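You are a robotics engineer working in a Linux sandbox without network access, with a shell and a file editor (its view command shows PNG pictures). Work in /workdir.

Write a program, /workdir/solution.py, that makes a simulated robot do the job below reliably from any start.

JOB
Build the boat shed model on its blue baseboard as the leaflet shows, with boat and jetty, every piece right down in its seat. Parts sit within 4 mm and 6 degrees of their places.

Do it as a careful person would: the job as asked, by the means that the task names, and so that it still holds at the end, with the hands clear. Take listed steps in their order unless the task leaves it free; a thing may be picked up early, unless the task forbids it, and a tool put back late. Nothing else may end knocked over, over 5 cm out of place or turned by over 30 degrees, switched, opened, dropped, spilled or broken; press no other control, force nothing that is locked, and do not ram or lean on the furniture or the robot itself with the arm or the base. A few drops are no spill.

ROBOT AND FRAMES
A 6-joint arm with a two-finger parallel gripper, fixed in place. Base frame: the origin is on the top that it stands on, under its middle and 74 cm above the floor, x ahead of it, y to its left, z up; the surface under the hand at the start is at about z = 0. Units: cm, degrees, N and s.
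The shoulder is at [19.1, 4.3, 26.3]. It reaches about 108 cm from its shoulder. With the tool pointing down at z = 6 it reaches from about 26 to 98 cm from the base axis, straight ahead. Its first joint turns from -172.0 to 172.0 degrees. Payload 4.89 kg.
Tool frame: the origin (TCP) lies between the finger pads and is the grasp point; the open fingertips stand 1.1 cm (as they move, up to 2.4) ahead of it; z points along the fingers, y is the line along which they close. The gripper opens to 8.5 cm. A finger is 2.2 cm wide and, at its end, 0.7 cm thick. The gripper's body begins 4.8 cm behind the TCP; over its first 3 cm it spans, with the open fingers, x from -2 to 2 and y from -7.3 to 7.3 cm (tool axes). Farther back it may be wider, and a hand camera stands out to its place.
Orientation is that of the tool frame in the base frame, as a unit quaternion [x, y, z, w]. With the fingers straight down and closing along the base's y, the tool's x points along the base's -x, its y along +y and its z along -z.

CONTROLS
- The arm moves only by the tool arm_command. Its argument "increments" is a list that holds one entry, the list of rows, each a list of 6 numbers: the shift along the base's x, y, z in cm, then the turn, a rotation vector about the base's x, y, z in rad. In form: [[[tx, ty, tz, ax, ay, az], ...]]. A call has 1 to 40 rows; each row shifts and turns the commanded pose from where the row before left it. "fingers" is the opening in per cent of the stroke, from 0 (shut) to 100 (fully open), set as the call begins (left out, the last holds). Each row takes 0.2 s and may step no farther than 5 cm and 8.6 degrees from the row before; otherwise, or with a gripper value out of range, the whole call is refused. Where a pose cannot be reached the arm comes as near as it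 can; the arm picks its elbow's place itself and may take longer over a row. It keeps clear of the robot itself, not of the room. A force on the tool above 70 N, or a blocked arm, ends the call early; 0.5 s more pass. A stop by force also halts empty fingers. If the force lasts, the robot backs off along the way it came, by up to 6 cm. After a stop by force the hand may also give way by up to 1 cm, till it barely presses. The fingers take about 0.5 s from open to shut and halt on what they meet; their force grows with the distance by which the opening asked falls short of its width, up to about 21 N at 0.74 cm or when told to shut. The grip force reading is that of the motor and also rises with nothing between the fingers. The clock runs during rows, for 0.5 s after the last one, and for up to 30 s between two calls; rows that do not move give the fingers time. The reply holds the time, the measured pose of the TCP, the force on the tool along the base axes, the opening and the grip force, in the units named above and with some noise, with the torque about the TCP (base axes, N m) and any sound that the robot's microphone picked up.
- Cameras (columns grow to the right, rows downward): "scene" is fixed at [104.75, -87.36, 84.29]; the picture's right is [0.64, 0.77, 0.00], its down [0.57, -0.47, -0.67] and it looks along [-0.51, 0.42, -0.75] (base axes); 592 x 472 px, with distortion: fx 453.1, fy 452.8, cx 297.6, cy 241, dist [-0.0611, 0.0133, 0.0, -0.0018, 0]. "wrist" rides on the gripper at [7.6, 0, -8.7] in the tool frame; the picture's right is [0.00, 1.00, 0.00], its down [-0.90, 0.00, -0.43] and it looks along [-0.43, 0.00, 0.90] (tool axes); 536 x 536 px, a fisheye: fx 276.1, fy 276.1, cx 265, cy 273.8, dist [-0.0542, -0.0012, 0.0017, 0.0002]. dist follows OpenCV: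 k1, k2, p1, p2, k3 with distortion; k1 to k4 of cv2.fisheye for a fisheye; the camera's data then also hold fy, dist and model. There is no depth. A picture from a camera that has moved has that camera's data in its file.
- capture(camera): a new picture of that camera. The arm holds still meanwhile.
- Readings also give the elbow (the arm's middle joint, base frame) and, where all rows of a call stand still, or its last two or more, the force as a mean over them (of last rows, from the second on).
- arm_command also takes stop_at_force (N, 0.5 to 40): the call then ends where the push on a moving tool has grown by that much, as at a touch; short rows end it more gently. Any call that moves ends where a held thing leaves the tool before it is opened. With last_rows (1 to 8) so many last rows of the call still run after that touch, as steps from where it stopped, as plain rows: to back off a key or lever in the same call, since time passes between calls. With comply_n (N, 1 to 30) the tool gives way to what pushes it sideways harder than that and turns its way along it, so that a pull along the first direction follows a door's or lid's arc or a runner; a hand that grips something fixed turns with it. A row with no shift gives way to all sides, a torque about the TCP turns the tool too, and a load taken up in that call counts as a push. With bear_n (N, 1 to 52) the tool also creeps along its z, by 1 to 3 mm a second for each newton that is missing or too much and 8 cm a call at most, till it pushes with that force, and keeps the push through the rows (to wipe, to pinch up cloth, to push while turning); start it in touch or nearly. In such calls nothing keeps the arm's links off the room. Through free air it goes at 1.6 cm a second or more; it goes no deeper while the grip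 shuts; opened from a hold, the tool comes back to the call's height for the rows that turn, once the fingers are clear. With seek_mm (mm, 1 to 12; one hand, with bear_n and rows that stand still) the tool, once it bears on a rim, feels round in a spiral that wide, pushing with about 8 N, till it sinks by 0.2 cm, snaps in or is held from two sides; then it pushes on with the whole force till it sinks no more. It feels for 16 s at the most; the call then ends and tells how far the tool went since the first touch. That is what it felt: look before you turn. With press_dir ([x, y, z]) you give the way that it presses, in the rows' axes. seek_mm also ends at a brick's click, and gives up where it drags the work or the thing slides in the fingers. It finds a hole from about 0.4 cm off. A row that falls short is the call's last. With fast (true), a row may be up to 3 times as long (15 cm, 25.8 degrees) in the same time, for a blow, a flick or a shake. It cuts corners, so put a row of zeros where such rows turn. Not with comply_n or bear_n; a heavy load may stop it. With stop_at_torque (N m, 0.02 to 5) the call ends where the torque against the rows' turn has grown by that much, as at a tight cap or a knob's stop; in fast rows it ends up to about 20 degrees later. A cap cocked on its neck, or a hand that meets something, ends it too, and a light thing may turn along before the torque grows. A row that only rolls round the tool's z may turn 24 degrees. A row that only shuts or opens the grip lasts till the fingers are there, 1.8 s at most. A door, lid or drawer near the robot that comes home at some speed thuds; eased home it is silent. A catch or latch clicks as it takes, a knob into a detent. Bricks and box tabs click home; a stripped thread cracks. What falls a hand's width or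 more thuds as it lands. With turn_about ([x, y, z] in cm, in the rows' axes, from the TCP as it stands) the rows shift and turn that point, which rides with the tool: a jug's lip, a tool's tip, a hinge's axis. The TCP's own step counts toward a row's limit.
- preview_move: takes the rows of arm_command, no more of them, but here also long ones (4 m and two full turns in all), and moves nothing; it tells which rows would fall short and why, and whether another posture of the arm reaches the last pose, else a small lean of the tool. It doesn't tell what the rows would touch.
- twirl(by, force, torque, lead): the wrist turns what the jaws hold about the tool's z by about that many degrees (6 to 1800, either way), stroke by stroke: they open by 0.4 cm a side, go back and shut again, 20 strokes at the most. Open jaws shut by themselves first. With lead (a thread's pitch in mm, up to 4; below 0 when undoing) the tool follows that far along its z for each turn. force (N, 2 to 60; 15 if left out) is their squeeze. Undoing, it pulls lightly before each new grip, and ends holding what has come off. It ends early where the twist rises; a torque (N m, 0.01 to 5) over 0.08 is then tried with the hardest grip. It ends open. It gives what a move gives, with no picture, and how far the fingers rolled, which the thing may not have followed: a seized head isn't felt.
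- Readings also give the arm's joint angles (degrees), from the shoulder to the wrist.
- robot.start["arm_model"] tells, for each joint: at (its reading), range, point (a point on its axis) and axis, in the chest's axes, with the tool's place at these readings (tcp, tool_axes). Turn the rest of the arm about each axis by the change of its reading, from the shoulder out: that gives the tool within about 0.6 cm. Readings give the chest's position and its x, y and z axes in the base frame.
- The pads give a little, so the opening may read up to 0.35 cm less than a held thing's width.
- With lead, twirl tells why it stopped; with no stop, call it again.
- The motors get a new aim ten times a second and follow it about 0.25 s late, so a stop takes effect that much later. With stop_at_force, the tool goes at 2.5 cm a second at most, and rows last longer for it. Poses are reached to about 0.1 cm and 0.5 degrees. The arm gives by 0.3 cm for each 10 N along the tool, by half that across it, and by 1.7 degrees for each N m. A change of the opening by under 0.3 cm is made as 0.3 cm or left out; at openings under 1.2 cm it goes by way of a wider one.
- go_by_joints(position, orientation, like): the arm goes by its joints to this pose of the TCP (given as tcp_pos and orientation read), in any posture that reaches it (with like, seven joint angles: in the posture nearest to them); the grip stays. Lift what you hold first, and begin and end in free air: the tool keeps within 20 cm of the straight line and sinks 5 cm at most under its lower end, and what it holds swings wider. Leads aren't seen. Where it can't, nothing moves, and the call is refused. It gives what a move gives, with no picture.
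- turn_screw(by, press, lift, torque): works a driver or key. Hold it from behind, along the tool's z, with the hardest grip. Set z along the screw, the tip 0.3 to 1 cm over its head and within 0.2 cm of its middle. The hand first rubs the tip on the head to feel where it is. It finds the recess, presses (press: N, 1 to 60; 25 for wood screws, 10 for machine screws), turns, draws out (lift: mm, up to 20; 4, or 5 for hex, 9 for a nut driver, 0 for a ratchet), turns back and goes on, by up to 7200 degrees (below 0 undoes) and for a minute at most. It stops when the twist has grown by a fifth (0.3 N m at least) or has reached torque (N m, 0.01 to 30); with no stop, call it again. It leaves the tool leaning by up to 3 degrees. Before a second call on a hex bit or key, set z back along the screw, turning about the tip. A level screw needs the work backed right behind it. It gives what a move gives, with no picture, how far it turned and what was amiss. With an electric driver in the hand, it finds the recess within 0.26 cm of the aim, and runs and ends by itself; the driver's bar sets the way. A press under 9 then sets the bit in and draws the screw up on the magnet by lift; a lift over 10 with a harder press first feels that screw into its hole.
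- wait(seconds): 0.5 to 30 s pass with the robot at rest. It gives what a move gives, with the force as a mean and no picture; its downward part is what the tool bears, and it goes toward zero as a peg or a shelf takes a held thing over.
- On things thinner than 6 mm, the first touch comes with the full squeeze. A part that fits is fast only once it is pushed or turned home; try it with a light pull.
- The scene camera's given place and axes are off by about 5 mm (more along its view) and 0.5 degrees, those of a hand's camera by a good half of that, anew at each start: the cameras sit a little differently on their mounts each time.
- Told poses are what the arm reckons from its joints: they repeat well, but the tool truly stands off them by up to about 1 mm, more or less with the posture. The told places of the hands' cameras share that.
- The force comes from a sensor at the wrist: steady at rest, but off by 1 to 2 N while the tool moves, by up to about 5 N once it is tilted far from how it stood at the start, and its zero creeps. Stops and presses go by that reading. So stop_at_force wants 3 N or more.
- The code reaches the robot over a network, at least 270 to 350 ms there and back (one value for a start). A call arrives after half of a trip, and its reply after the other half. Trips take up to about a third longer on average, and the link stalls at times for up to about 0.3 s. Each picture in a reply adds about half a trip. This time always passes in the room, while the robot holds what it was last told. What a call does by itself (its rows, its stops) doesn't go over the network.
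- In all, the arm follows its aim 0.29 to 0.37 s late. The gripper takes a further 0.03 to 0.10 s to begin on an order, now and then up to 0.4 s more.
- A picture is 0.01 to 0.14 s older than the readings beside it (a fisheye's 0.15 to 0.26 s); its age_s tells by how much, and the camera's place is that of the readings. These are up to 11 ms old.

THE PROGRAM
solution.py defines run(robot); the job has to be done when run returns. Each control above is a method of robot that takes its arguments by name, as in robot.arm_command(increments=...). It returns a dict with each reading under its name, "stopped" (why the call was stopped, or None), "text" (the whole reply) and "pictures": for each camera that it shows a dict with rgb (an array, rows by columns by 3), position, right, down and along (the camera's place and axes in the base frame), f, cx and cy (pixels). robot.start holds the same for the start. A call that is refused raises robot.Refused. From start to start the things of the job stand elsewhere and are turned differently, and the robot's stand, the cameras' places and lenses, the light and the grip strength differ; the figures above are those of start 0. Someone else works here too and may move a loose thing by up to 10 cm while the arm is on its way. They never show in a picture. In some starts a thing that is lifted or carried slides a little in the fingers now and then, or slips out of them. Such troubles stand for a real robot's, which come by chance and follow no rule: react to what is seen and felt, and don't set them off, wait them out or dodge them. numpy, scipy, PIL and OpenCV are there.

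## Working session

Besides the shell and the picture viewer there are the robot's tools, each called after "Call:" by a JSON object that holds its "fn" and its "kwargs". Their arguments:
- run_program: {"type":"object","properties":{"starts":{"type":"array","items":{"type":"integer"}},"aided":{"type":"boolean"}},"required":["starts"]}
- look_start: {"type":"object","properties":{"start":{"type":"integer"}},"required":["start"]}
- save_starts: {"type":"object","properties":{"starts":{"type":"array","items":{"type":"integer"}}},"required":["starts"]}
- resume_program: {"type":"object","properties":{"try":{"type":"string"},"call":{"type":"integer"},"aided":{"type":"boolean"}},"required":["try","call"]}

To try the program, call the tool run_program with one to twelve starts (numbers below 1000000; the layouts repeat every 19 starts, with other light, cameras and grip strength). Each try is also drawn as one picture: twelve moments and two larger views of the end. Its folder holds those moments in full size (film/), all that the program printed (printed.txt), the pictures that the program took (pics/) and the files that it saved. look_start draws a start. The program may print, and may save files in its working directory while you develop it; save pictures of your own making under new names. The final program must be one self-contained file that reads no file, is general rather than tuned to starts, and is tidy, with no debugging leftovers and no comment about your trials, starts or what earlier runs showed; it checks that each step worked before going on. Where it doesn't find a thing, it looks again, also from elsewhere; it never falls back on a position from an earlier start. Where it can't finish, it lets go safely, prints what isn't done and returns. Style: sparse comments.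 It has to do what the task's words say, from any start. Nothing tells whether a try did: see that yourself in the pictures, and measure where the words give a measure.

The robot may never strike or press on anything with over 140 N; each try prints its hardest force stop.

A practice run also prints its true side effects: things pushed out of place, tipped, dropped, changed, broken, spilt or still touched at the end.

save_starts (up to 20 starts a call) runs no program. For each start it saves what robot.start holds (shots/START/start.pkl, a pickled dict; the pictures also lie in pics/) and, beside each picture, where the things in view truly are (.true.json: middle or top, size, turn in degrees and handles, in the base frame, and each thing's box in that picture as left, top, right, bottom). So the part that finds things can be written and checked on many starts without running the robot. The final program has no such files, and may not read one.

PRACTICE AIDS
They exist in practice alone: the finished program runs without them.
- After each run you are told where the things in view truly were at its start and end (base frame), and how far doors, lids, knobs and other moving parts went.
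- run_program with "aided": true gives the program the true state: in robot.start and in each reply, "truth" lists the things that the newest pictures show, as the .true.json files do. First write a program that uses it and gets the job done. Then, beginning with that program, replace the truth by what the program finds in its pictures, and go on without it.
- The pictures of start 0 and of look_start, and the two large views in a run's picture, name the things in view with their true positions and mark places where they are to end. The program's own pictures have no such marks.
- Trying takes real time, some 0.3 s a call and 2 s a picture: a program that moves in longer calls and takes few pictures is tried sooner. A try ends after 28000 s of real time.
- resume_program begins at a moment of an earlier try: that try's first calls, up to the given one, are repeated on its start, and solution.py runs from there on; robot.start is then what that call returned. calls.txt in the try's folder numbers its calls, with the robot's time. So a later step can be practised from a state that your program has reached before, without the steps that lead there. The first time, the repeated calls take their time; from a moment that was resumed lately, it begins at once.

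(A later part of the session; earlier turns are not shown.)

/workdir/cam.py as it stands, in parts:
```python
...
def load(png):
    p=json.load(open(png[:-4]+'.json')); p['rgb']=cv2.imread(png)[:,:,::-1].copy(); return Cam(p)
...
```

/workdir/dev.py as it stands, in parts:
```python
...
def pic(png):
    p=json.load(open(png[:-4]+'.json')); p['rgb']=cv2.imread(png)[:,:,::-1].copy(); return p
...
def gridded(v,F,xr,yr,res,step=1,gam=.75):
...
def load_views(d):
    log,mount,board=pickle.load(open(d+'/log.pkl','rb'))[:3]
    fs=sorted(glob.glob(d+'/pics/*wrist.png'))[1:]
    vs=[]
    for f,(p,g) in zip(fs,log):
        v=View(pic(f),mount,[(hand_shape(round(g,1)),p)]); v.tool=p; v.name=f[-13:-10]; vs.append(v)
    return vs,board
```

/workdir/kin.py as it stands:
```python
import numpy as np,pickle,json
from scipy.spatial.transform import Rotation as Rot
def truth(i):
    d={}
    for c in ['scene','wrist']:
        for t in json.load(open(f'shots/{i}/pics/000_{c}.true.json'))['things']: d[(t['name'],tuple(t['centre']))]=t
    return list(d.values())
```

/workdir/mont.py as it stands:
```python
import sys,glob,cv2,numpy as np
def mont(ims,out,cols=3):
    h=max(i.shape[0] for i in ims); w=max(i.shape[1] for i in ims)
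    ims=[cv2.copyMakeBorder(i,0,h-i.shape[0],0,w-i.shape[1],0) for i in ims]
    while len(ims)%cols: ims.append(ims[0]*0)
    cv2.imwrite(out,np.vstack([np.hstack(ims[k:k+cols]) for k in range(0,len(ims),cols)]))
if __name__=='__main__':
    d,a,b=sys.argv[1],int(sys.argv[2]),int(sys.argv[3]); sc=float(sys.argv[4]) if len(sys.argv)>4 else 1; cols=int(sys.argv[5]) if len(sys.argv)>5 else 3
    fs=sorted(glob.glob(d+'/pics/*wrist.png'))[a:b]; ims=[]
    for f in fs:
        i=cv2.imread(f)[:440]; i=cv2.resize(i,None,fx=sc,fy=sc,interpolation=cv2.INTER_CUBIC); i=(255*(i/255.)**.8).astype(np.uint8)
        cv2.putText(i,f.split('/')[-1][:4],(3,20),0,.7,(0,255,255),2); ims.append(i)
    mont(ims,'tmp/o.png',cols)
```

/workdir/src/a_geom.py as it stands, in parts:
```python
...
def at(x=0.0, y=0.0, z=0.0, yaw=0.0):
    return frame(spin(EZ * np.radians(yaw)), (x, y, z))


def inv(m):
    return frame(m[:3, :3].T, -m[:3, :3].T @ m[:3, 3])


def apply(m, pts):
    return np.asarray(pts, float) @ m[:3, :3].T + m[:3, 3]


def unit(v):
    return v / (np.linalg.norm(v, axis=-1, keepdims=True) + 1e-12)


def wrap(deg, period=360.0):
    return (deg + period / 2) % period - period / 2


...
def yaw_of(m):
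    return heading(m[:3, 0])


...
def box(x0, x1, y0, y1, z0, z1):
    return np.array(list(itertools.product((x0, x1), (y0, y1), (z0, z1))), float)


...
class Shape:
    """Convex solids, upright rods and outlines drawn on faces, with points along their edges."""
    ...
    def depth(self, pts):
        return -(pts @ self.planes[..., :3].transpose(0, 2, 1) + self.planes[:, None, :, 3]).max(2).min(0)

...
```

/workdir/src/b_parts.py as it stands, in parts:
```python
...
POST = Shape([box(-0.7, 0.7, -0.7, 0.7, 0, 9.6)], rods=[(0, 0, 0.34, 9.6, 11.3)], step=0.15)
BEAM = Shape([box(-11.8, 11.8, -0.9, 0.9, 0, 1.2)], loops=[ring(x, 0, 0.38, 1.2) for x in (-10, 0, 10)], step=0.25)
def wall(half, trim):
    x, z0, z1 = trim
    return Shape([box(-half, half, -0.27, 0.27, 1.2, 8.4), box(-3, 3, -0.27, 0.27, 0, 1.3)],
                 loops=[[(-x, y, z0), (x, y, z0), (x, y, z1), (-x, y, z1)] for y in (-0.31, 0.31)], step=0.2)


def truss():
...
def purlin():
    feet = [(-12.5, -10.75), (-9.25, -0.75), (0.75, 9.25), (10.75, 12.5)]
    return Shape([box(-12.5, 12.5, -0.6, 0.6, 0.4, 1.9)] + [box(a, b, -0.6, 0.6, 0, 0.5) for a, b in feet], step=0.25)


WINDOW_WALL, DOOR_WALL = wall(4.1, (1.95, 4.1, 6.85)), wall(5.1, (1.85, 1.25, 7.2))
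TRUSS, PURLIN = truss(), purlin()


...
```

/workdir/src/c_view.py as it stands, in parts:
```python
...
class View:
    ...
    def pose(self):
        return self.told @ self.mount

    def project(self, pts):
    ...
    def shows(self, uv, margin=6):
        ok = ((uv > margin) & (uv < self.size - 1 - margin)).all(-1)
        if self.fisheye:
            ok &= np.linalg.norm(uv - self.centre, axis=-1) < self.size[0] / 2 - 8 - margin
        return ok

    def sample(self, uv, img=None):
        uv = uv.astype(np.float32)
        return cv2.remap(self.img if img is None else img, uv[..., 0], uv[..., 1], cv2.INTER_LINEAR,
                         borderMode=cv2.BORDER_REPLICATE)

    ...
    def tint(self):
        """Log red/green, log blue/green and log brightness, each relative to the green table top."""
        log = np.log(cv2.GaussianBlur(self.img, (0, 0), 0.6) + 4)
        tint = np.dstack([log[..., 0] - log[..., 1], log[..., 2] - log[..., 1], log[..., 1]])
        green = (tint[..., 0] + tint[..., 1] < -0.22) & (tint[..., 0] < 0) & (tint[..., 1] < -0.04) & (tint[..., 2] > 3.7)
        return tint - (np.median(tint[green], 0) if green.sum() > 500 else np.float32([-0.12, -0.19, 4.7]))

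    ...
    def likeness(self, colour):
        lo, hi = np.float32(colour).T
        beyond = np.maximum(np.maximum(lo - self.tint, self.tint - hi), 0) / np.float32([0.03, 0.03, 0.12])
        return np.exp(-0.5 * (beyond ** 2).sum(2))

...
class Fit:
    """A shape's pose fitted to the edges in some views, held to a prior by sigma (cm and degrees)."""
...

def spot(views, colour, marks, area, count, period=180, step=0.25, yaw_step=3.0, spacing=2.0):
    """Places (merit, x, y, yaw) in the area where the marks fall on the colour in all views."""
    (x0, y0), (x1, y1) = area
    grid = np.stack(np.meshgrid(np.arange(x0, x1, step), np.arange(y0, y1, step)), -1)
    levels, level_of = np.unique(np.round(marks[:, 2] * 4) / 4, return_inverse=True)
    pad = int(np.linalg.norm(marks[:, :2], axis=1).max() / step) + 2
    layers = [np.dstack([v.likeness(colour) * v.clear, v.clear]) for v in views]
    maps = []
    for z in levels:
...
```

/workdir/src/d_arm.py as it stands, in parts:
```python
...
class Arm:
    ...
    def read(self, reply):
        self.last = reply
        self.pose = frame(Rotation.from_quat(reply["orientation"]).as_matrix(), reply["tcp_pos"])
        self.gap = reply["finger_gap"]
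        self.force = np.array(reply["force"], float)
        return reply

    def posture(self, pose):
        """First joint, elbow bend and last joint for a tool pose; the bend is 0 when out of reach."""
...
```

```bash
cd /workdir; python3 - <<'E'
s=open('src/b_parts.py').read()
s=s.replace('''WINDOW_WALL, DOOR_WALL = wall(4.1, (1.95, 4.1, 6.85)), wall(5.1, (1.85, 1.25, 7.2))
TRUSS, PURLIN = truss(), purlin()
''','''def boat():
    def around(side, z):
        return [(x, y, z) for x, y in side] + [(x, -y, z) for x, y in side[-2::-1]]
    rim = around([(-5.95, 1.4), (-2.95, 1.9), (0.65, 1.9), (3.55, 1.15), (5.95, 0)], 2.3)
    well = around([(-5.65, 1.15), (-2.93, 1.6), (0.61, 1.6), (3.45, 0.87), (5.25, 0)], 2.3)
    band = around([(-5.95, 1.34), (-2.95, 1.82), (0.65, 1.82), (3.32, 1.1), (5.53, 0)], 0.8)
    keel = around([(-5.95, 1.31), (-2.95, 1.78), (0.65, 1.78), (3.19, 1.08), (5.3, 0)], 0)
    return Shape([np.array(rim + keel)], loops=[rim, well, band, keel], creases=False, step=0.2)


WINDOW_WALL, DOOR_WALL = wall(4.1, (1.95, 4.1, 6.85)), wall(5.1, (1.85, 1.25, 7.2))
TRUSS, PURLIN, BOAT = truss(), purlin(), boat()
JETTY = Shape([box(-6.45, 6.45, -1.6, 1.6, 3.0, 3.8)],
              rods=[(x, y, 0.3, 0.1, 3.0) for x in (-5, 5) for y in (-0.9, 0.9)], step=0.2)
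''')
open('src/b_parts.py','w').write(s)
E
cat > t8.py <<'E'
from dev import *
from kin import truth
for st in (5,8,12,16):
    vs,board=load_views('runs/006_start%d'%st)
    ims=[(255*(v.img[:,:,::-1]/255)**.8).astype(np.uint8) for v in vs[5:11]]
    if st==5: mont(ims,'tmp/o.png',3)
E
python3 t8.py
```

```text
(no output)
```

View /workdir/tmp/o.png

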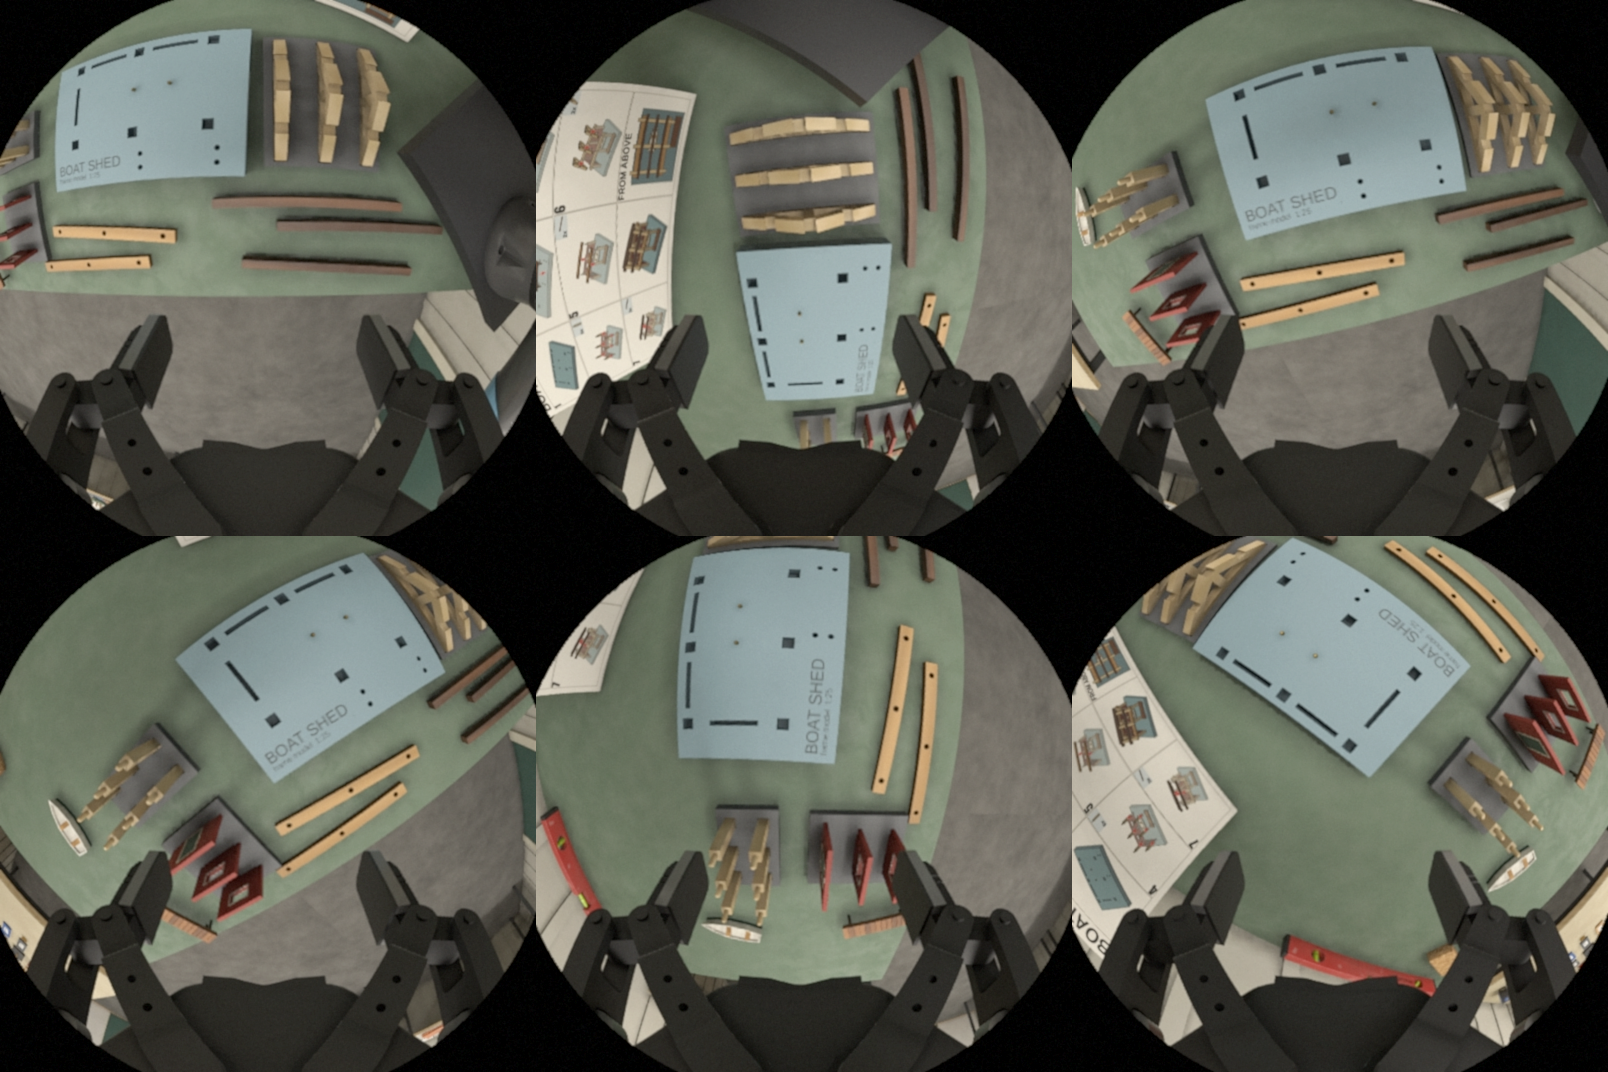

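```bash
cd /workdir; cat > t8.py <<'E'
from dev import *
from kin import truth
for st in (5,8,12,16):
    vs,board=load_views('runs/006_start%d'%st)
    vs=vs[1:11]
    for name,shape,foot in (('rowing',BOAT,0),('jetty',JETTY,0),('post',POST,.4),('window wall',WINDOW_WALL,.5),('beam',BEAM,0),('truss',TRUSS,.4)):
        t=[t for t in truth(st) if name in t['name']][0]
        P=at(*t['centre'][:2],foot,t['yaw'])
        pts=np.random.default_rng(0).uniform(shape.lo,shape.hi,(4000,3)); pts=pts[shape.depth(pts)>.2][:300]
        if name in('post','window wall'): pts=pts[pts[:,2]>2]
        if name=='rowing': pts=pts[pts[:,2]>1.4]
        cs=[]
        for v in vs:
            uv=v.project(apply(P,pts))[None]; ok=(v.shows(uv)&(v.sample(uv,v.clear)>.9))[0]
            cs.append(v.sample(uv,v.tint)[0][ok])
        cs=np.vstack(cs); print(st,name,len(cs),np.percentile(cs,[15,50,85],axis=0).T.round(2).tolist())
    v=vs[5]
    if st==5:
        for uv in ((373,190),(386,130),(423,150),(366,120),(250,170),(490,150),(250,40),(430,300)): print(uv,v.tint[uv[1],uv[0]])
E
python3 t8.py
```

```text
5 rowing 409 [[0.15, 0.15, 0.23], [0.01, 0.09, 0.11], [0.34, 0.56, 0.71]]
5 jetty 823 [[0.38, 0.41, 0.43], [-0.11, -0.08, -0.03], [-0.1, 0.1, 0.21]]
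5 post 962 [[0.26, 0.28, 0.29], [-0.18, -0.16, -0.11], [-0.29, -0.15, 0.12]]
5 window wall 1204 [[0.47, 0.94, 1.07], [-0.09, -0.03, 0.05], [-1.81, -1.44, -0.53]]
5 beam 1941 [[0.34, 0.35, 0.37], [-0.21, -0.18, -0.15], [0.01, 0.38, 0.44]]
5 truss 1909 [[-0.04, 0.15, 0.28], [-0.14, 0.04, 0.22], [-0.58, -0.05, 0.35]]
(373, 190) [ 0.338  0.022 -0.018]
(386, 130) [ 0.27  -0.145 -1.937]
(423, 150) [ 0.308 -0.206 -1.753]
(366, 120) [ 0.395 -0.121 -1.03 ]
(250, 170) [ 0.267 -0.134  0.065]
(490, 150) [ 0.165  0.12  -0.11 ]
(250, 40) [ 0.145  0.174 -0.616]
(430, 300) [0.003 0.013 0.359]
8 rowing 589 [[0.15, 0.16, 0.34], [-0.17, 0.08, 0.1], [0.1, 0.45, 0.59]]
8 jetty 1120 [[0.4, 0.42, 0.48], [-0.1, -0.07, -0.03], [-0.13, 0.05, 0.15]]
8 post 976 [[0.25, 0.27, 0.29], [-0.18, -0.16, -0.11], [-0.32, -0.16, 0.16]]
8 window wall 1829 [[0.49, 0.9, 1.04], [-0.06, -0.0, 0.06], [-1.71, -1.36, -0.42]]
8 beam 2427 [[0.34, 0.35, 0.38], [-0.3, -0.2, -0.16], [-0.21, 0.37, 0.42]]
8 truss 1831 [[-0.03, 0.18, 0.28], [-0.14, -0.01, 0.17], [-0.45, -0.1, 0.35]]
12 rowing 651 [[0.15, 0.16, 0.27], [-0.07, 0.09, 0.11], [0.28, 0.59, 0.74]]
12 jetty 602 [[0.38, 0.41, 0.43], [-0.12, -0.07, -0.03], [-0.25, 0.07, 0.19]]
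12 post 839 [[0.26, 0.28, 0.3], [-0.2, -0.17, -0.11], [-0.33, -0.17, 0.15]]
12 window wall 1946 [[0.52, 0.94, 1.12], [-0.1, -0.01, 0.07], [-1.81, -1.43, -0.45]]
12 beam 2420 [[0.34, 0.36, 0.41], [-0.3, -0.2, -0.16], [-0.31, 0.37, 0.43]]
12 truss 1820 [[-0.0, 0.24, 0.28], [-0.16, -0.05, 0.09], [-0.43, -0.11, 0.14]]
16 rowing 561 [[0.15, 0.16, 0.27], [-0.04, 0.09, 0.11], [0.25, 0.56, 0.74]]
16 jetty 1248 [[0.4, 0.44, 0.49], [-0.14, -0.09, -0.03], [-0.49, 0.04, 0.17]]
16 post 978 [[0.27, 0.29, 0.3], [-0.2, -0.17, -0.12], [-0.34, -0.22, 0.14]]
16 window wall 1820 [[0.51, 1.0, 1.15], [-0.07, -0.01, 0.06], [-1.91, -1.56, -0.53]]
16 beam 2323 [[0.35, 0.37, 0.42], [-0.46, -0.21, -0.17], [-0.65, 0.37, 0.44]]
16 truss 1820 [[-0.02, 0.2, 0.29], [-0.16, -0.02, 0.16], [-0.44, -0.15, 0.31]]
```

```bash
cd /workdir; python3 - <<'E'
s=open('src/c_view.py').read()
i=s.index('def spot(')
s=s[:i]+'''def spot(views, colour, marks, area, count, period=180, step=0.25, spacing=2.0):
    """Places (merit, x, y, yaw) in the area where the marks (x, y, z, weight) fall on the colour in all views."""
    (x0, y0), (x1, y1) = area
    grid = np.stack(np.meshgrid(np.arange(x0, x1, step), np.arange(y0, y1, step)), -1)
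    levels, level_of = np.unique(marks[:, 2].round(1), return_inverse=True)
    radius = np.linalg.norm(marks[:, :2], axis=1).max()
    pad = int(radius / step) + 2
    layers = [np.dstack([v.likeness(colour) * v.clear, v.clear]) for v in views]
    maps = []
    for z in levels:
        pts = np.dstack([grid, np.full(grid.shape[:2], z)])
        total = 0
        for view, layer in zip(views, layers):
            uv = view.project(pts)
            weight = view.shows(uv, 1) * (30 / np.linalg.norm(pts - view.pose[:3, 3], axis=2)) ** 2
            total = total + view.sample(uv, layer) * weight[..., None]
        share = (total[..., 0] + 0.002) / (total[..., 1] + 0.008)
        maps.append(np.pad(np.float32(share ** 2), pad))
    maps = np.array(maps)
    near = ndimage.maximum_filter(maps[level_of[0]], int(2 * np.linalg.norm(marks[0, :2]) / step) + 3)
    rows, cols = np.nonzero(near[pad:-pad, pad:-pad] > 0.15)
    if not len(rows):
        return []
    flat = (rows + pad) * maps.shape[2] + cols + pad
    weights = np.float32(marks[:, 3] / marks[:, 3].clip(0).sum())
    best, best_yaw = np.zeros(len(flat)), np.zeros(len(flat))
    for yaw in np.arange(0, period, np.degrees(1.5 * step / radius) if radius > 1 else period):
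        cells = np.rint(apply(at(yaw=yaw), marks[:, :3])[:, :2] / step).astype(int)
        hops = (level_of * maps.shape[1] + cells[:, 1]) * maps.shape[2] + cells[:, 0]
        merit = sum(w * maps.ravel()[flat + hop] for hop, w in zip(hops, weights))
        best_yaw[merit > best] = yaw
        best = np.maximum(best, merit)
    xy, found = grid[rows, cols], []
    while len(found) < count and best.max() > 0.2:
        top = best.max()
        tied = np.flatnonzero((best > top - 0.02) & (np.linalg.norm(xy - xy[best.argmax()], axis=1) < spacing))
        k = tied[np.linalg.norm(xy[tied] - xy[tied].mean(0), axis=1).argmin()]
        found.append((float(top), *xy[k], best_yaw[k]))
        local = apply(inv(at(*xy[k], 0, best_yaw[k])), np.c_[xy, np.zeros(len(xy))])
        best[(np.abs(local[:, :2]) < np.abs(marks[marks[:, 3] > 0, :2]).max(0) + spacing / 2).all(1)] = 0
        best[tied] = 0
    return found
'''
open('src/c_view.py','w').write(s)
E
cat > t9.py <<'E'
from dev import *
from kin import truth
import time
PALE=((.24,.32),(-.24,-.08),(-.7,.6)); TAN=((.32,.42),(-.45,-.14),(-1.2,.6)); RED=((.65,1.3),(-.15,.12),(-2.3,-.2))
WHITE=((.12,.2),(.0,.14),(.15,1.1)); TEAK=((.37,.62),(-.3,0),(-1.2,.35)); DARK=((.26,.48),(-.25,.06),(-2.1,.1))
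def marks(shape,pose,zs,n=24):
    c=apply(pose,shape.corners); lo,hi=c.min(0),c.max(0)
    g=np.array(list(itertools.product(np.arange(-12,12.1,.25),np.arange(-5,5.1,.25),zs)))
    g=g[shape.depth(apply(inv(pose),g))>.22]
    out=[g[np.linalg.norm(g[:,:2],axis=1).argmin()]]; d=np.linalg.norm(g-out[0],axis=1)
    while len(out)<n and d.max()>.8:
        out.append(g[d.argmax()]); d=np.minimum(d,np.linalg.norm(g-out[-1],axis=1))
    return np.c_[out,np.ones(len(out))]
K=[('truss',TRUSS,PALE,.4,(1.3,2.8,4.3,5.8),180,3),('beam',BEAM,TAN,0,(.9,),180,2),('purlin',PURLIN,DARK,0,(1.5,),180,3),('door wall',DOOR_WALL,RED,.5,(2.5,5,8.3),180,1),('window wall',WINDOW_WALL,RED,.5,(2.5,5,8.3),180,2),
('post',POST,PALE,.4,(3,5,7,9.4),90,6),('jetty',JETTY,TEAK,0,(3.5,),180,1),('rowing',BOAT,WHITE,0,(2.0,),360,1)]
for st in map(int,sys.argv[1:]):
    vs,board=load_views('runs/006_start%d'%st)
    vs=vs[5:11]; area=(board[:2,3]-(45,50)),(board[:2,3]+(55,55))
    for name,shape,col,foot,zs,per,n in K:
        t0=time.time(); m=marks(shape,at(z=foot),zs)
        if name=='rowing': m=np.vstack([m,[(x,y,2,-2) for x in(-5,0,5) for y in (-4.5,4.5)]])
        c=spot(vs,col,m,area,n+2,per); t1=time.time()
        tr=[t for t in truth(st) if name in t['name']]
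        for me,x,y,yaw in c:
            fs=[Fit(vs,shape,at(x,y,foot,yaw+d),(1,1,.1,.3,.3,10),span=(.7,.7,0,0,0,15 if name=='post' else 4)) for d in ((0,30,60) if name=='post' else (0,180) if name=='rowing' else (0,))]
            f=max(fs,key=lambda f:f.score)
            e=min([(np.hypot(*(f.pose[:2,3]-t['centre'][:2])),wrap(yaw_of(f.pose)-t['yaw'],per)) for t in tr]+[(99,0)])
            print(st,name,'merit %.2f moved %.2f score %.2f n %d z %.2f err %.2f %.1f'%(me,np.hypot(*(f.pose[:2,3]-(x,y))),f.score,f.count,f.pose[2,3],*e))
        print('  t %.1f %.1f'%(t1-t0,time.time()-t1))
E
python3 t9.py 5 12
```

```text
5 truss merit 0.98 moved 0.17 score 0.70 n 1601 z 0.39 err 0.18 -89.8
5 truss merit 0.98 moved 0.11 score 0.74 n 1212 z 0.37 err 0.23 -89.7
5 truss merit 0.93 moved 0.18 score 0.74 n 1028 z 0.34 err 5.54 -89.8
5 truss merit 0.81 moved 0.74 score 0.43 n 1892 z 0.59 err 49.05 -0.5
5 truss merit 0.81 moved 0.40 score 0.47 n 1770 z 0.47 err 48.62 0.2
  t 0.8 0.4
5 beam merit 0.97 moved 0.28 score 0.85 n 1751 z -0.01 err 0.11 0.1
5 beam merit 0.96 moved 0.73 score 0.93 n 1518 z -0.16 err 0.04 -0.1
5 beam merit 0.44 moved 0.45 score 0.58 n 1325 z -0.24 err 12.17 -0.1
5 beam merit 0.24 moved 0.50 score 0.29 n 511 z -0.11 err 54.45 -11.1
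  t 0.2 0.3
5 purlin merit 0.99 moved 0.04 score 0.74 n 1281 z -0.02 err 99.00 0.0
5 purlin merit 0.97 moved 0.16 score 0.80 n 1198 z -0.06 err 99.00 0.0
5 purlin merit 0.90 moved 0.18 score 0.77 n 1089 z -0.05 err 99.00 0.0
5 purlin merit 0.58 moved 0.37 score 0.28 n 994 z 0.02 err 99.00 0.0
5 purlin merit 0.54 moved 2.01 score 0.31 n 1069 z 0.37 err 99.00 0.0
  t 0.2 0.4
5 door wall merit 0.62 moved 0.51 score 0.37 n 1548 z 0.38 err 9.35 9.2
5 door wall merit 0.61 moved 0.49 score 0.43 n 1771 z 0.41 err 7.35 29.4
5 door wall merit 0.59 moved 0.95 score 0.26 n 623 z 0.45 err 52.43 50.2
  t 0.5 0.2
5 window wall merit 0.82 moved 0.28 score 0.62 n 1082 z 0.32 err 0.08 0.7
5 window wall merit 0.76 moved 0.16 score 0.70 n 1517 z 0.45 err 0.06 0.9
5 window wall merit 0.63 moved 0.79 score 0.52 n 1468 z 0.52 err 4.76 5.7
5 window wall merit 0.60 moved 0.77 score 0.41 n 1445 z 0.43 err 2.61 39.9
  t 0.5 0.3
5 post merit 1.00 moved 0.52 score 0.75 n 1221 z 0.40 err 0.11 2.5
5 post merit 1.00 moved 0.30 score 0.65 n 1162 z 0.37 err 0.03 2.1
5 post merit 1.00 moved 0.59 score 0.37 n 448 z 0.40 err 48.23 2.4
5 post merit 0.99 moved 0.60 score 0.68 n 1155 z 0.41 err 0.12 1.3
5 post merit 0.99 moved 0.12 score 0.67 n 1123 z 0.41 err 0.14 2.2
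5 post merit 0.99 moved 0.44 score 0.74 n 1216 z 0.41 err 0.03 1.5
5 post merit 0.98 moved 0.95 score 0.54 n 1216 z 0.39 err 1.51 8.0
5 post merit 0.97 moved 0.18 score 0.64 n 1111 z 0.28 err 0.10 3.3
  t 0.6 1.9
5 jetty merit 0.98 moved 0.24 score 0.93 n 952 z -0.02 err 0.03 0.1
5 jetty merit 0.39 moved 1.16 score 0.23 n 777 z -0.01 err 5.39 -22.1
5 jetty merit 0.38 moved 1.22 score 0.24 n 988 z 0.09 err 4.48 47.1
  t 0.2 0.2
5 rowing merit 0.98 moved 0.60 score 0.31 n 344 z 0.02 err 85.04 88.3
5 rowing merit 0.94 moved 0.72 score 0.24 n 744 z -0.02 err 73.90 66.0
5 rowing merit 0.90 moved 0.69 score 0.68 n 1114 z 0.38 err 0.35 0.3
  t 0.5 0.3
12 truss merit 0.98 moved 0.09 score 0.75 n 1600 z 0.46 err 0.08 90.0
12 truss merit 0.98 moved 0.32 score 0.81 n 1106 z 0.44 err 0.10 -90.0
12 truss merit 0.94 moved 0.17 score 0.81 n 982 z 0.46 err 5.56 -90.0
12 truss merit 0.88 moved 0.86 score 0.46 n 1648 z 0.45 err 50.16 -2.5
12 truss merit 0.80 moved 0.54 score 0.57 n 1791 z 0.80 err 50.30 -0.5
  t 0.8 0.4
12 beam merit 0.95 moved 0.19 score 0.99 n 1845 z -0.04 err 0.07 -0.4
12 beam merit 0.94 moved 0.30 score 0.99 n 1787 z -0.06 err 0.12 -0.1
12 beam merit 0.46 moved 0.51 score 0.28 n 1851 z 0.06 err 4.41 14.3
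12 beam merit 0.39 moved 0.57 score 0.60 n 1627 z -0.04 err 14.08 -0.1
  t 0.2 0.4
12 purlin merit 0.98 moved 0.30 score 0.83 n 1016 z 0.15 err 99.00 0.0
12 purlin merit 0.97 moved 0.15 score 0.93 n 1024 z 0.12 err 99.00 0.0
12 purlin merit 0.96 moved 0.28 score 0.89 n 1207 z 0.12 err 99.00 0.0
12 purlin merit 0.62 moved 0.93 score 0.41 n 868 z 0.10 err 99.00 0.0
12 purlin merit 0.56 moved 0.50 score 0.38 n 1400 z 0.27 err 99.00 0.0
  t 0.2 0.4
12 door wall merit 0.62 moved 0.22 score 0.78 n 1723 z 0.43 err 0.03 0.1
12 door wall merit 0.61 moved 0.50 score 0.47 n 1885 z 0.25 err 9.95 4.0
12 door wall merit 0.59 moved 1.34 score 0.40 n 350 z 0.47 err 51.59 34.7
  t 0.5 0.2
12 window wall merit 0.76 moved 0.03 score 0.78 n 1570 z 0.44 err 0.03 0.4
12 window wall merit 0.72 moved 0.03 score 0.82 n 1570 z 0.46 err 0.07 0.2
12 window wall merit 0.67 moved 0.42 score 0.73 n 1454 z 0.43 err 4.91 1.1
12 window wall merit 0.64 moved 1.02 score 0.48 n 274 z 0.57 err 55.27 27.1
  t 0.5 0.3
12 post merit 0.99 moved 1.60 score 0.75 n 1197 z 0.70 err 0.07 1.4
12 post merit 0.99 moved 0.47 score 0.69 n 965 z 0.58 err 0.24 1.0
12 post merit 0.99 moved 0.28 score 0.77 n 921 z 0.40 err 0.24 2.1
12 post merit 0.98 moved 0.61 score 0.54 n 614 z 0.30 err 42.70 7.9
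12 post merit 0.96 moved 0.68 score 0.76 n 1192 z 0.32 err 0.11 1.3
12 post merit 0.96 moved 0.79 score 0.54 n 446 z 0.30 err 47.91 -8.5
12 post merit 0.96 moved 0.31 score 0.78 n 1149 z 0.32 err 0.22 2.1
12 post merit 0.95 moved 0.12 score 0.55 n 1023 z 0.26 err 1.15 37.5
  t 0.6 1.7
12 jetty merit 0.90 moved 0.03 score 0.92 n 1052 z 0.05 err 0.24 -0.1
12 jetty merit 0.39 moved 0.40 score 0.28 n 1098 z -0.08 err 5.73 37.2
12 jetty merit 0.37 moved 0.46 score 0.42 n 1248 z 0.16 err 2.79 -35.4
  t 0.2 0.2
12 rowing merit 0.94 moved 1.54 score 0.44 n 375 z -0.08 err 70.69 -141.4
12 rowing merit 0.89 moved 0.74 score 0.76 n 1384 z 0.22 err 0.34 0.2
12 rowing merit 0.89 moved 0.93 score 0.30 n 679 z -0.03 err 60.35 27.1
  t 0.3 0.3
```

```bash
cd /workdir; cat > t10.py <<'E'
from dev import *
vs,board=load_views('runs/006_start5')
ims=[]
for z in (8,10):
  for v in (vs[5],vs[6],vs[7]):
    ims.append(gridded(v,at(z=z),(-25,25),(-25,15),0.08,step=5,gam=.6))
mont(ims,'tmp/o.png',3)
E
python3 t10.py
```

```text
(no output)
```

View /workdir/tmp/o.png

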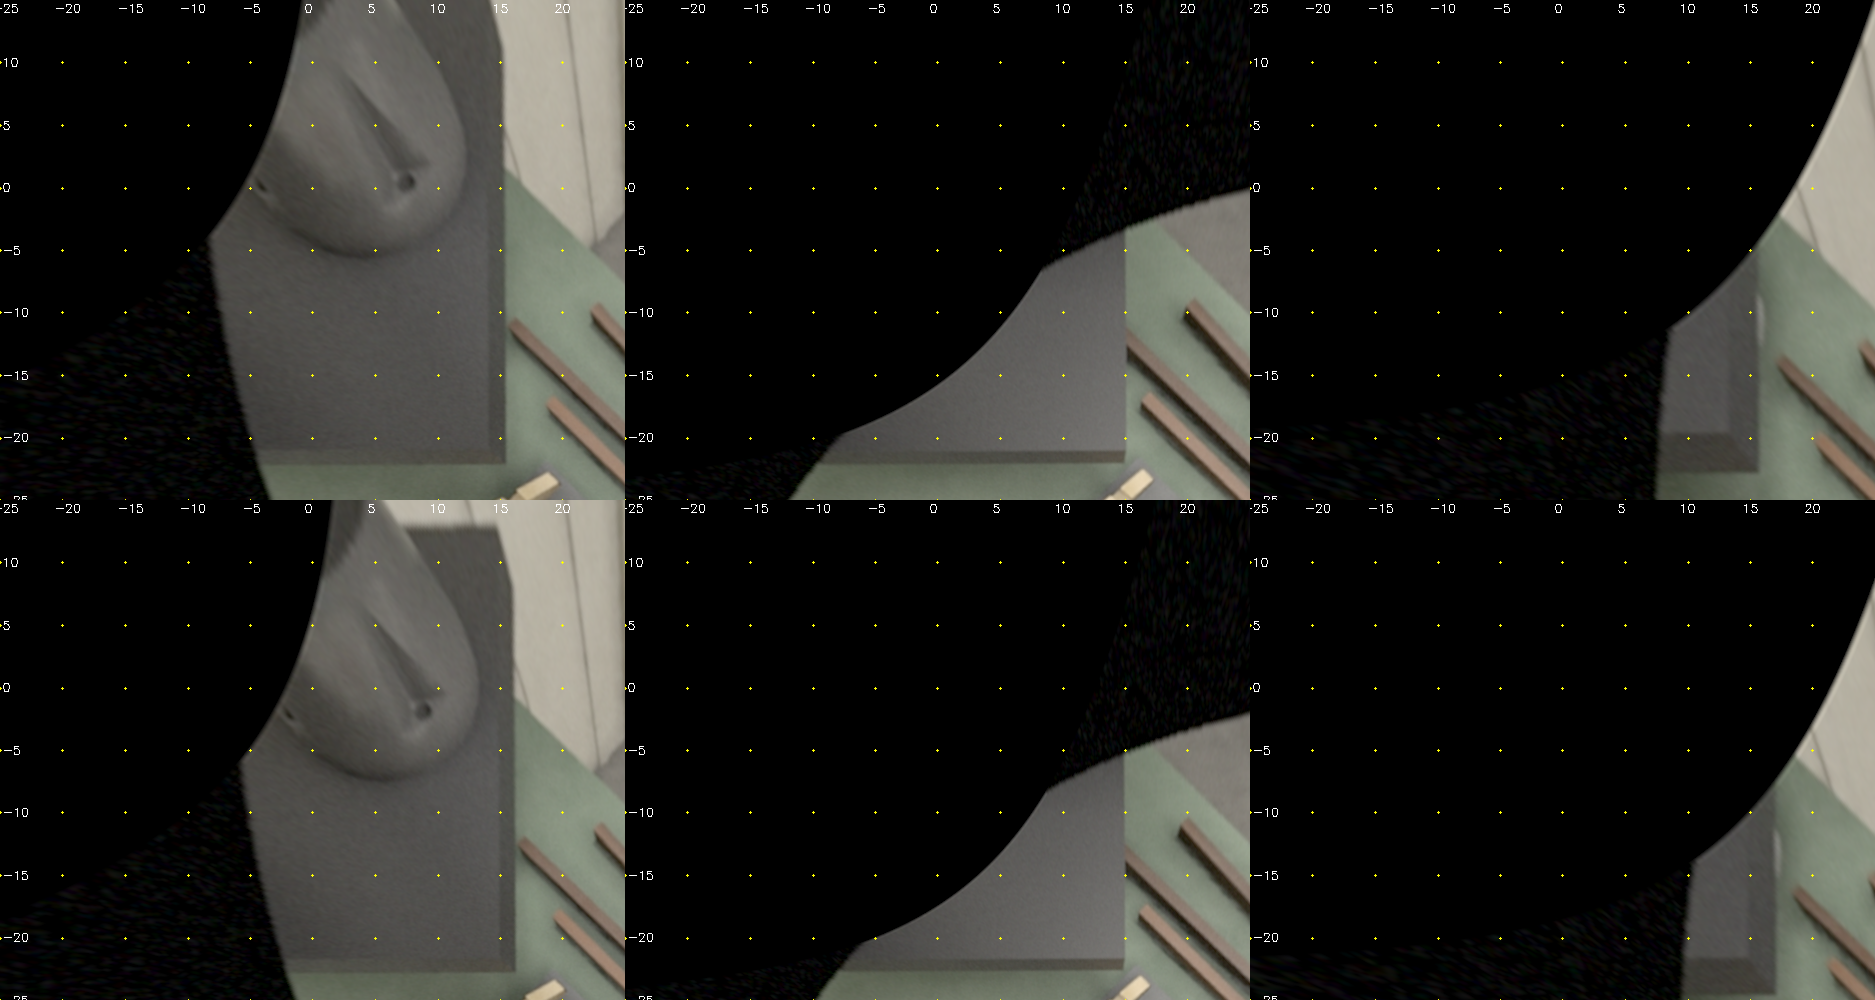

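```bash
cd /workdir; cat > t10.py <<'E'
from dev import *
ims=[]
class R: pass
for d,n,k in (('runs/006_start5','031',10),('runs/006_start8','031',10),('runs/006_start12','031',10),('runs/006_start16','031',10),('shots/0','000',0),('shots/3','000',0)):
    fs=sorted(glob.glob(d+'/pics/*scene.png')); v=View(pic(fs[-1]))
    r=R(); r.start=pickle.load(open('shots/0/start.pkl' if k else d+'/start.pkl','rb')); a=Arm(r)
    T=load_views(d)[0][k].tool if k else a.pose
    c=v.project(apply(T,(0,0,-14))); lo=np.maximum(c-70,0).astype(int); sc=4
    im=cv2.resize((255*(v.img[lo[1]:lo[1]+140,lo[0]:lo[0]+140,::-1]/255)**.55).astype(np.uint8),None,fx=sc,fy=sc,interpolation=cv2.INTER_CUBIC)
    def P(p): return tuple(((v.project(np.array(p))-lo+.5)*sc).astype(int))
    B=apply(T,box(5.6,9.6,-2.2,2.2,-12,-8))
    for i,j in itertools.combinations(range(8),2):
        if bin(i^j).count('1')==1: cv2.line(im,P(B[i]),P(B[j]),(0,255,255),1)
    z=T[:3,2]; w=T[:3,3]-a.length*z; first=np.radians(a.posture(T)[0]); side=np.array([-np.sin(first),np.cos(first),0]); out=unit(np.cross(z,side)); w1=w-a.wrist*out
    for p in (w+out*1,w1-out*1,w1-side*15,w+4*z,w-2*z,T[:3,3]-14*z):
        cv2.circle(im,P(p),int(4.2*v.focal[0]/np.linalg.norm(p-v.pose[:3,3])*sc),(0,0,255),1)
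    ims.append(im)
mont(ims,'tmp/o.png',3)
E
python3 t10.py
```

```text
(no output)
```

View /workdir/tmp/o.png

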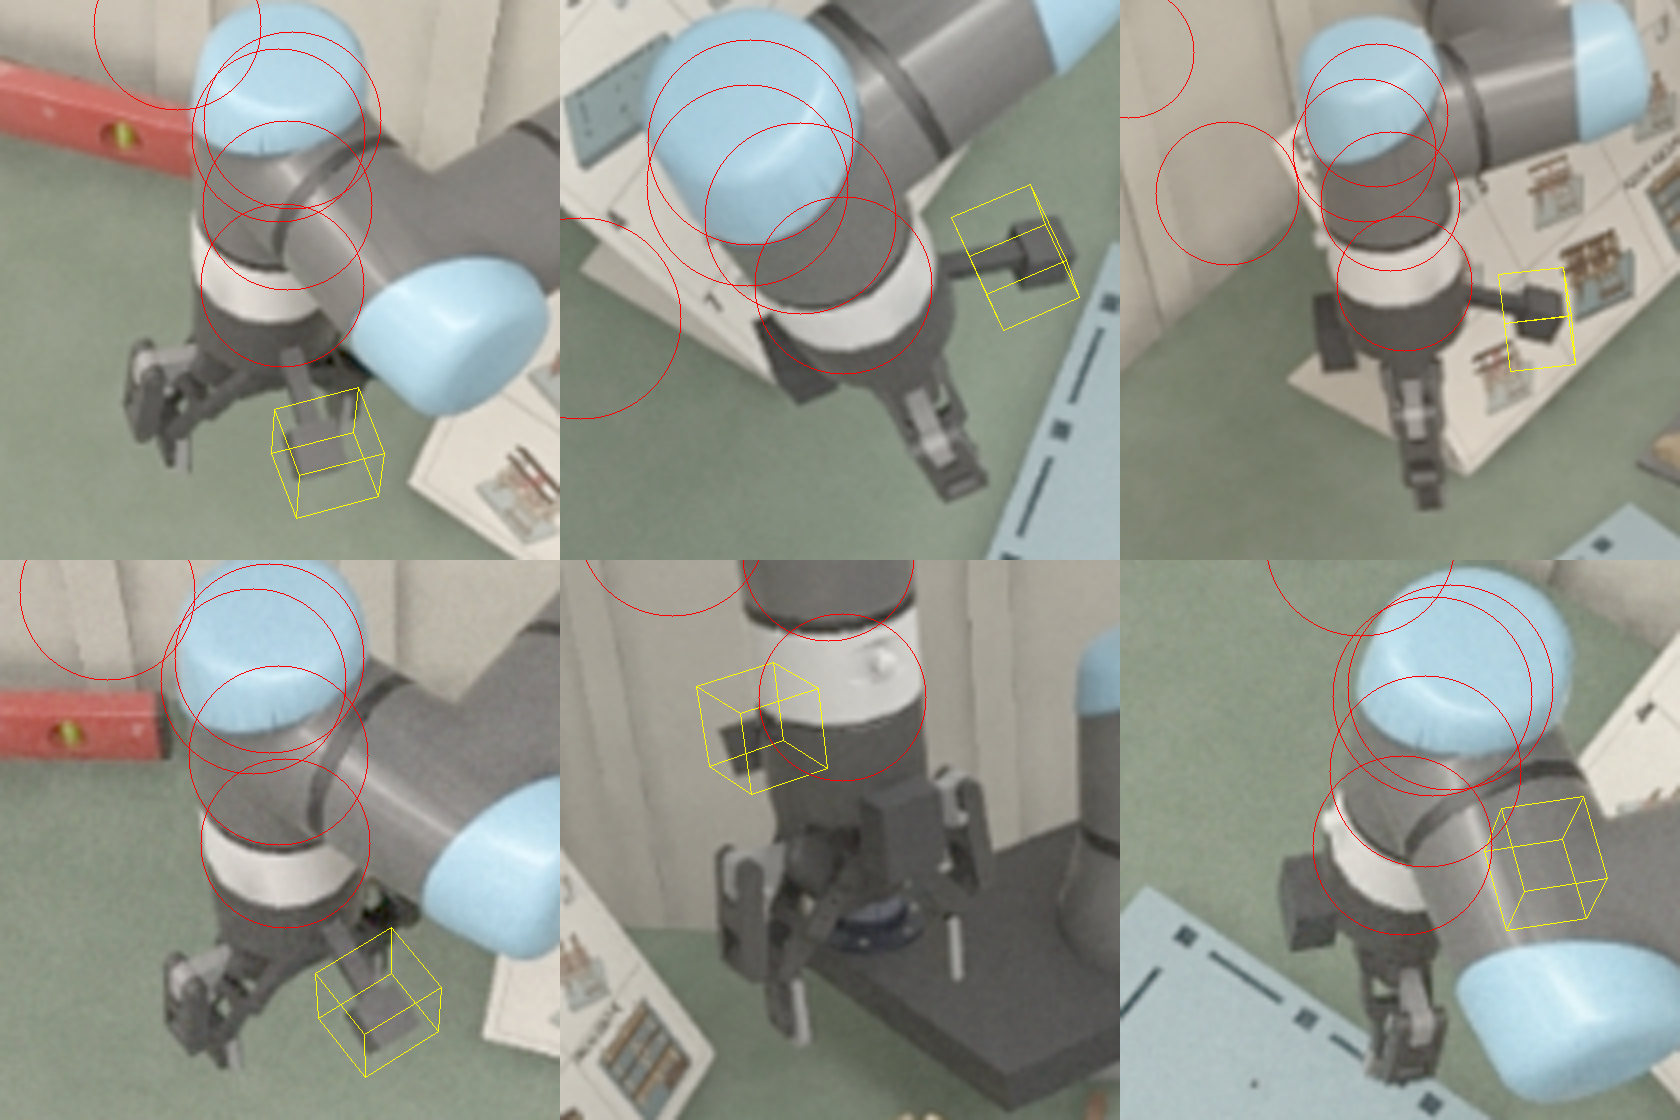

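```bash
cd /workdir; cat > t10.py <<'E'
from dev import *
class R: pass
for i in (0,3):
    r=R(); r.start=pickle.load(open('shots/%d/start.pkl'%i,'rb')); a=Arm(r)
    m=r.start['arm_model']
    for k in m: print(k,np.array(m[k]) if not isinstance(m[k],str) else m[k])
    print(a.links,a.sideways,a.wrist,a.length,a.posture(a.pose),r.start['joint angles'])
    if i==0: print(r.start.keys())
E
python3 t10.py
```

```text
at [-71.94   3.57   0.   100.47 104.12  90.06 -71.94]
range [[-170.  170.]
 [ -95.  112.]
 [   0.    0.]
 [   2.  164.]
 [ -66.  273.]
 [-170.  170.]
 [-175.  175.]]
point [[  6.     0.     0.  ]
 [ 19.12   4.28   0.  ]
 [ 19.12   4.28   0.  ]
 [  7.49  -2.3   42.42]
 [ 19.27 -38.45  32.91]
 [ 31.35 -34.52  32.91]
 [ 34.44 -44.04  22.92]]
axis [[ 0.     0.     1.   ]
 [ 0.951  0.31   0.   ]
 [ 0.     0.     0.   ]
 [ 0.951  0.31   0.   ]
 [-0.951 -0.31   0.   ]
 [-0.31   0.951 -0.001]
 [-0.001 -0.002 -1.   ]]
slides [False False False False False False False]
tcp [ 34.43 -44.06   8.72]
tool_axes [[-1.     0.     0.001]
 [ 0.     1.    -0.002]
 [-0.001 -0.002 -1.   ]]
(np.float64(42.50282067942389), np.float64(39.19223129580446)) 13.405031999999999 -9.996219999999994 24.202461999999997 [-71.934  64.721 -71.934] [-71.9, 3.6, 0.0, 100.5, 104.1, 90.1, -71.9]
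dict_keys(['stopped', 'text', 'time_s', 'tcp_pos', 'orientation', 'force', 'ft_torque', 'finger_gap', 'grasp_force', 'joint angles', 'elbow', 'chest position', 'chest axes', 'pictures', 'arm_model'])
at [-81.69   6.55   0.   111.36 117.95  90.03 -81.68]
range [[-170.  170.]
 [ -95.  112.]
 [   0.    0.]
 [   2.  164.]
 [ -66.  273.]
 [-170.  170.]
 [-175.  175.]]
point [[  6.     0.     0.  ]
 [ 19.66   1.99   0.  ]
 [ 19.66   1.99   0.  ]
 [  7.39  -4.69  42.23]
 [ 12.4  -38.97  23.88]
 [ 24.96 -37.14  23.88]
 [ 26.4  -47.04  13.89]]
axis [[ 0.     0.     1.   ]
 [ 0.99   0.144  0.   ]
 [ 0.     0.     0.   ]
 [ 0.99   0.144  0.   ]
 [-0.99  -0.144  0.   ]
 [-0.144  0.99  -0.001]
 [-0.001 -0.001 -1.   ]]
slides [False False False False False False False]
tcp [ 26.4  -47.05  -0.32]
tool_axes [[-1.     0.     0.001]
 [ 0.     1.    -0.001]
 [-0.001 -0.001 -1.   ]]
(np.float64(42.50609593722764), np.float64(39.203838900235624)) 13.394190000000002 -9.996137999999998 24.208199 [-81.726  76.698 -81.726] [-81.7, 6.5, 0.0, 111.4, 118.0, 90.0, -81.7]
```

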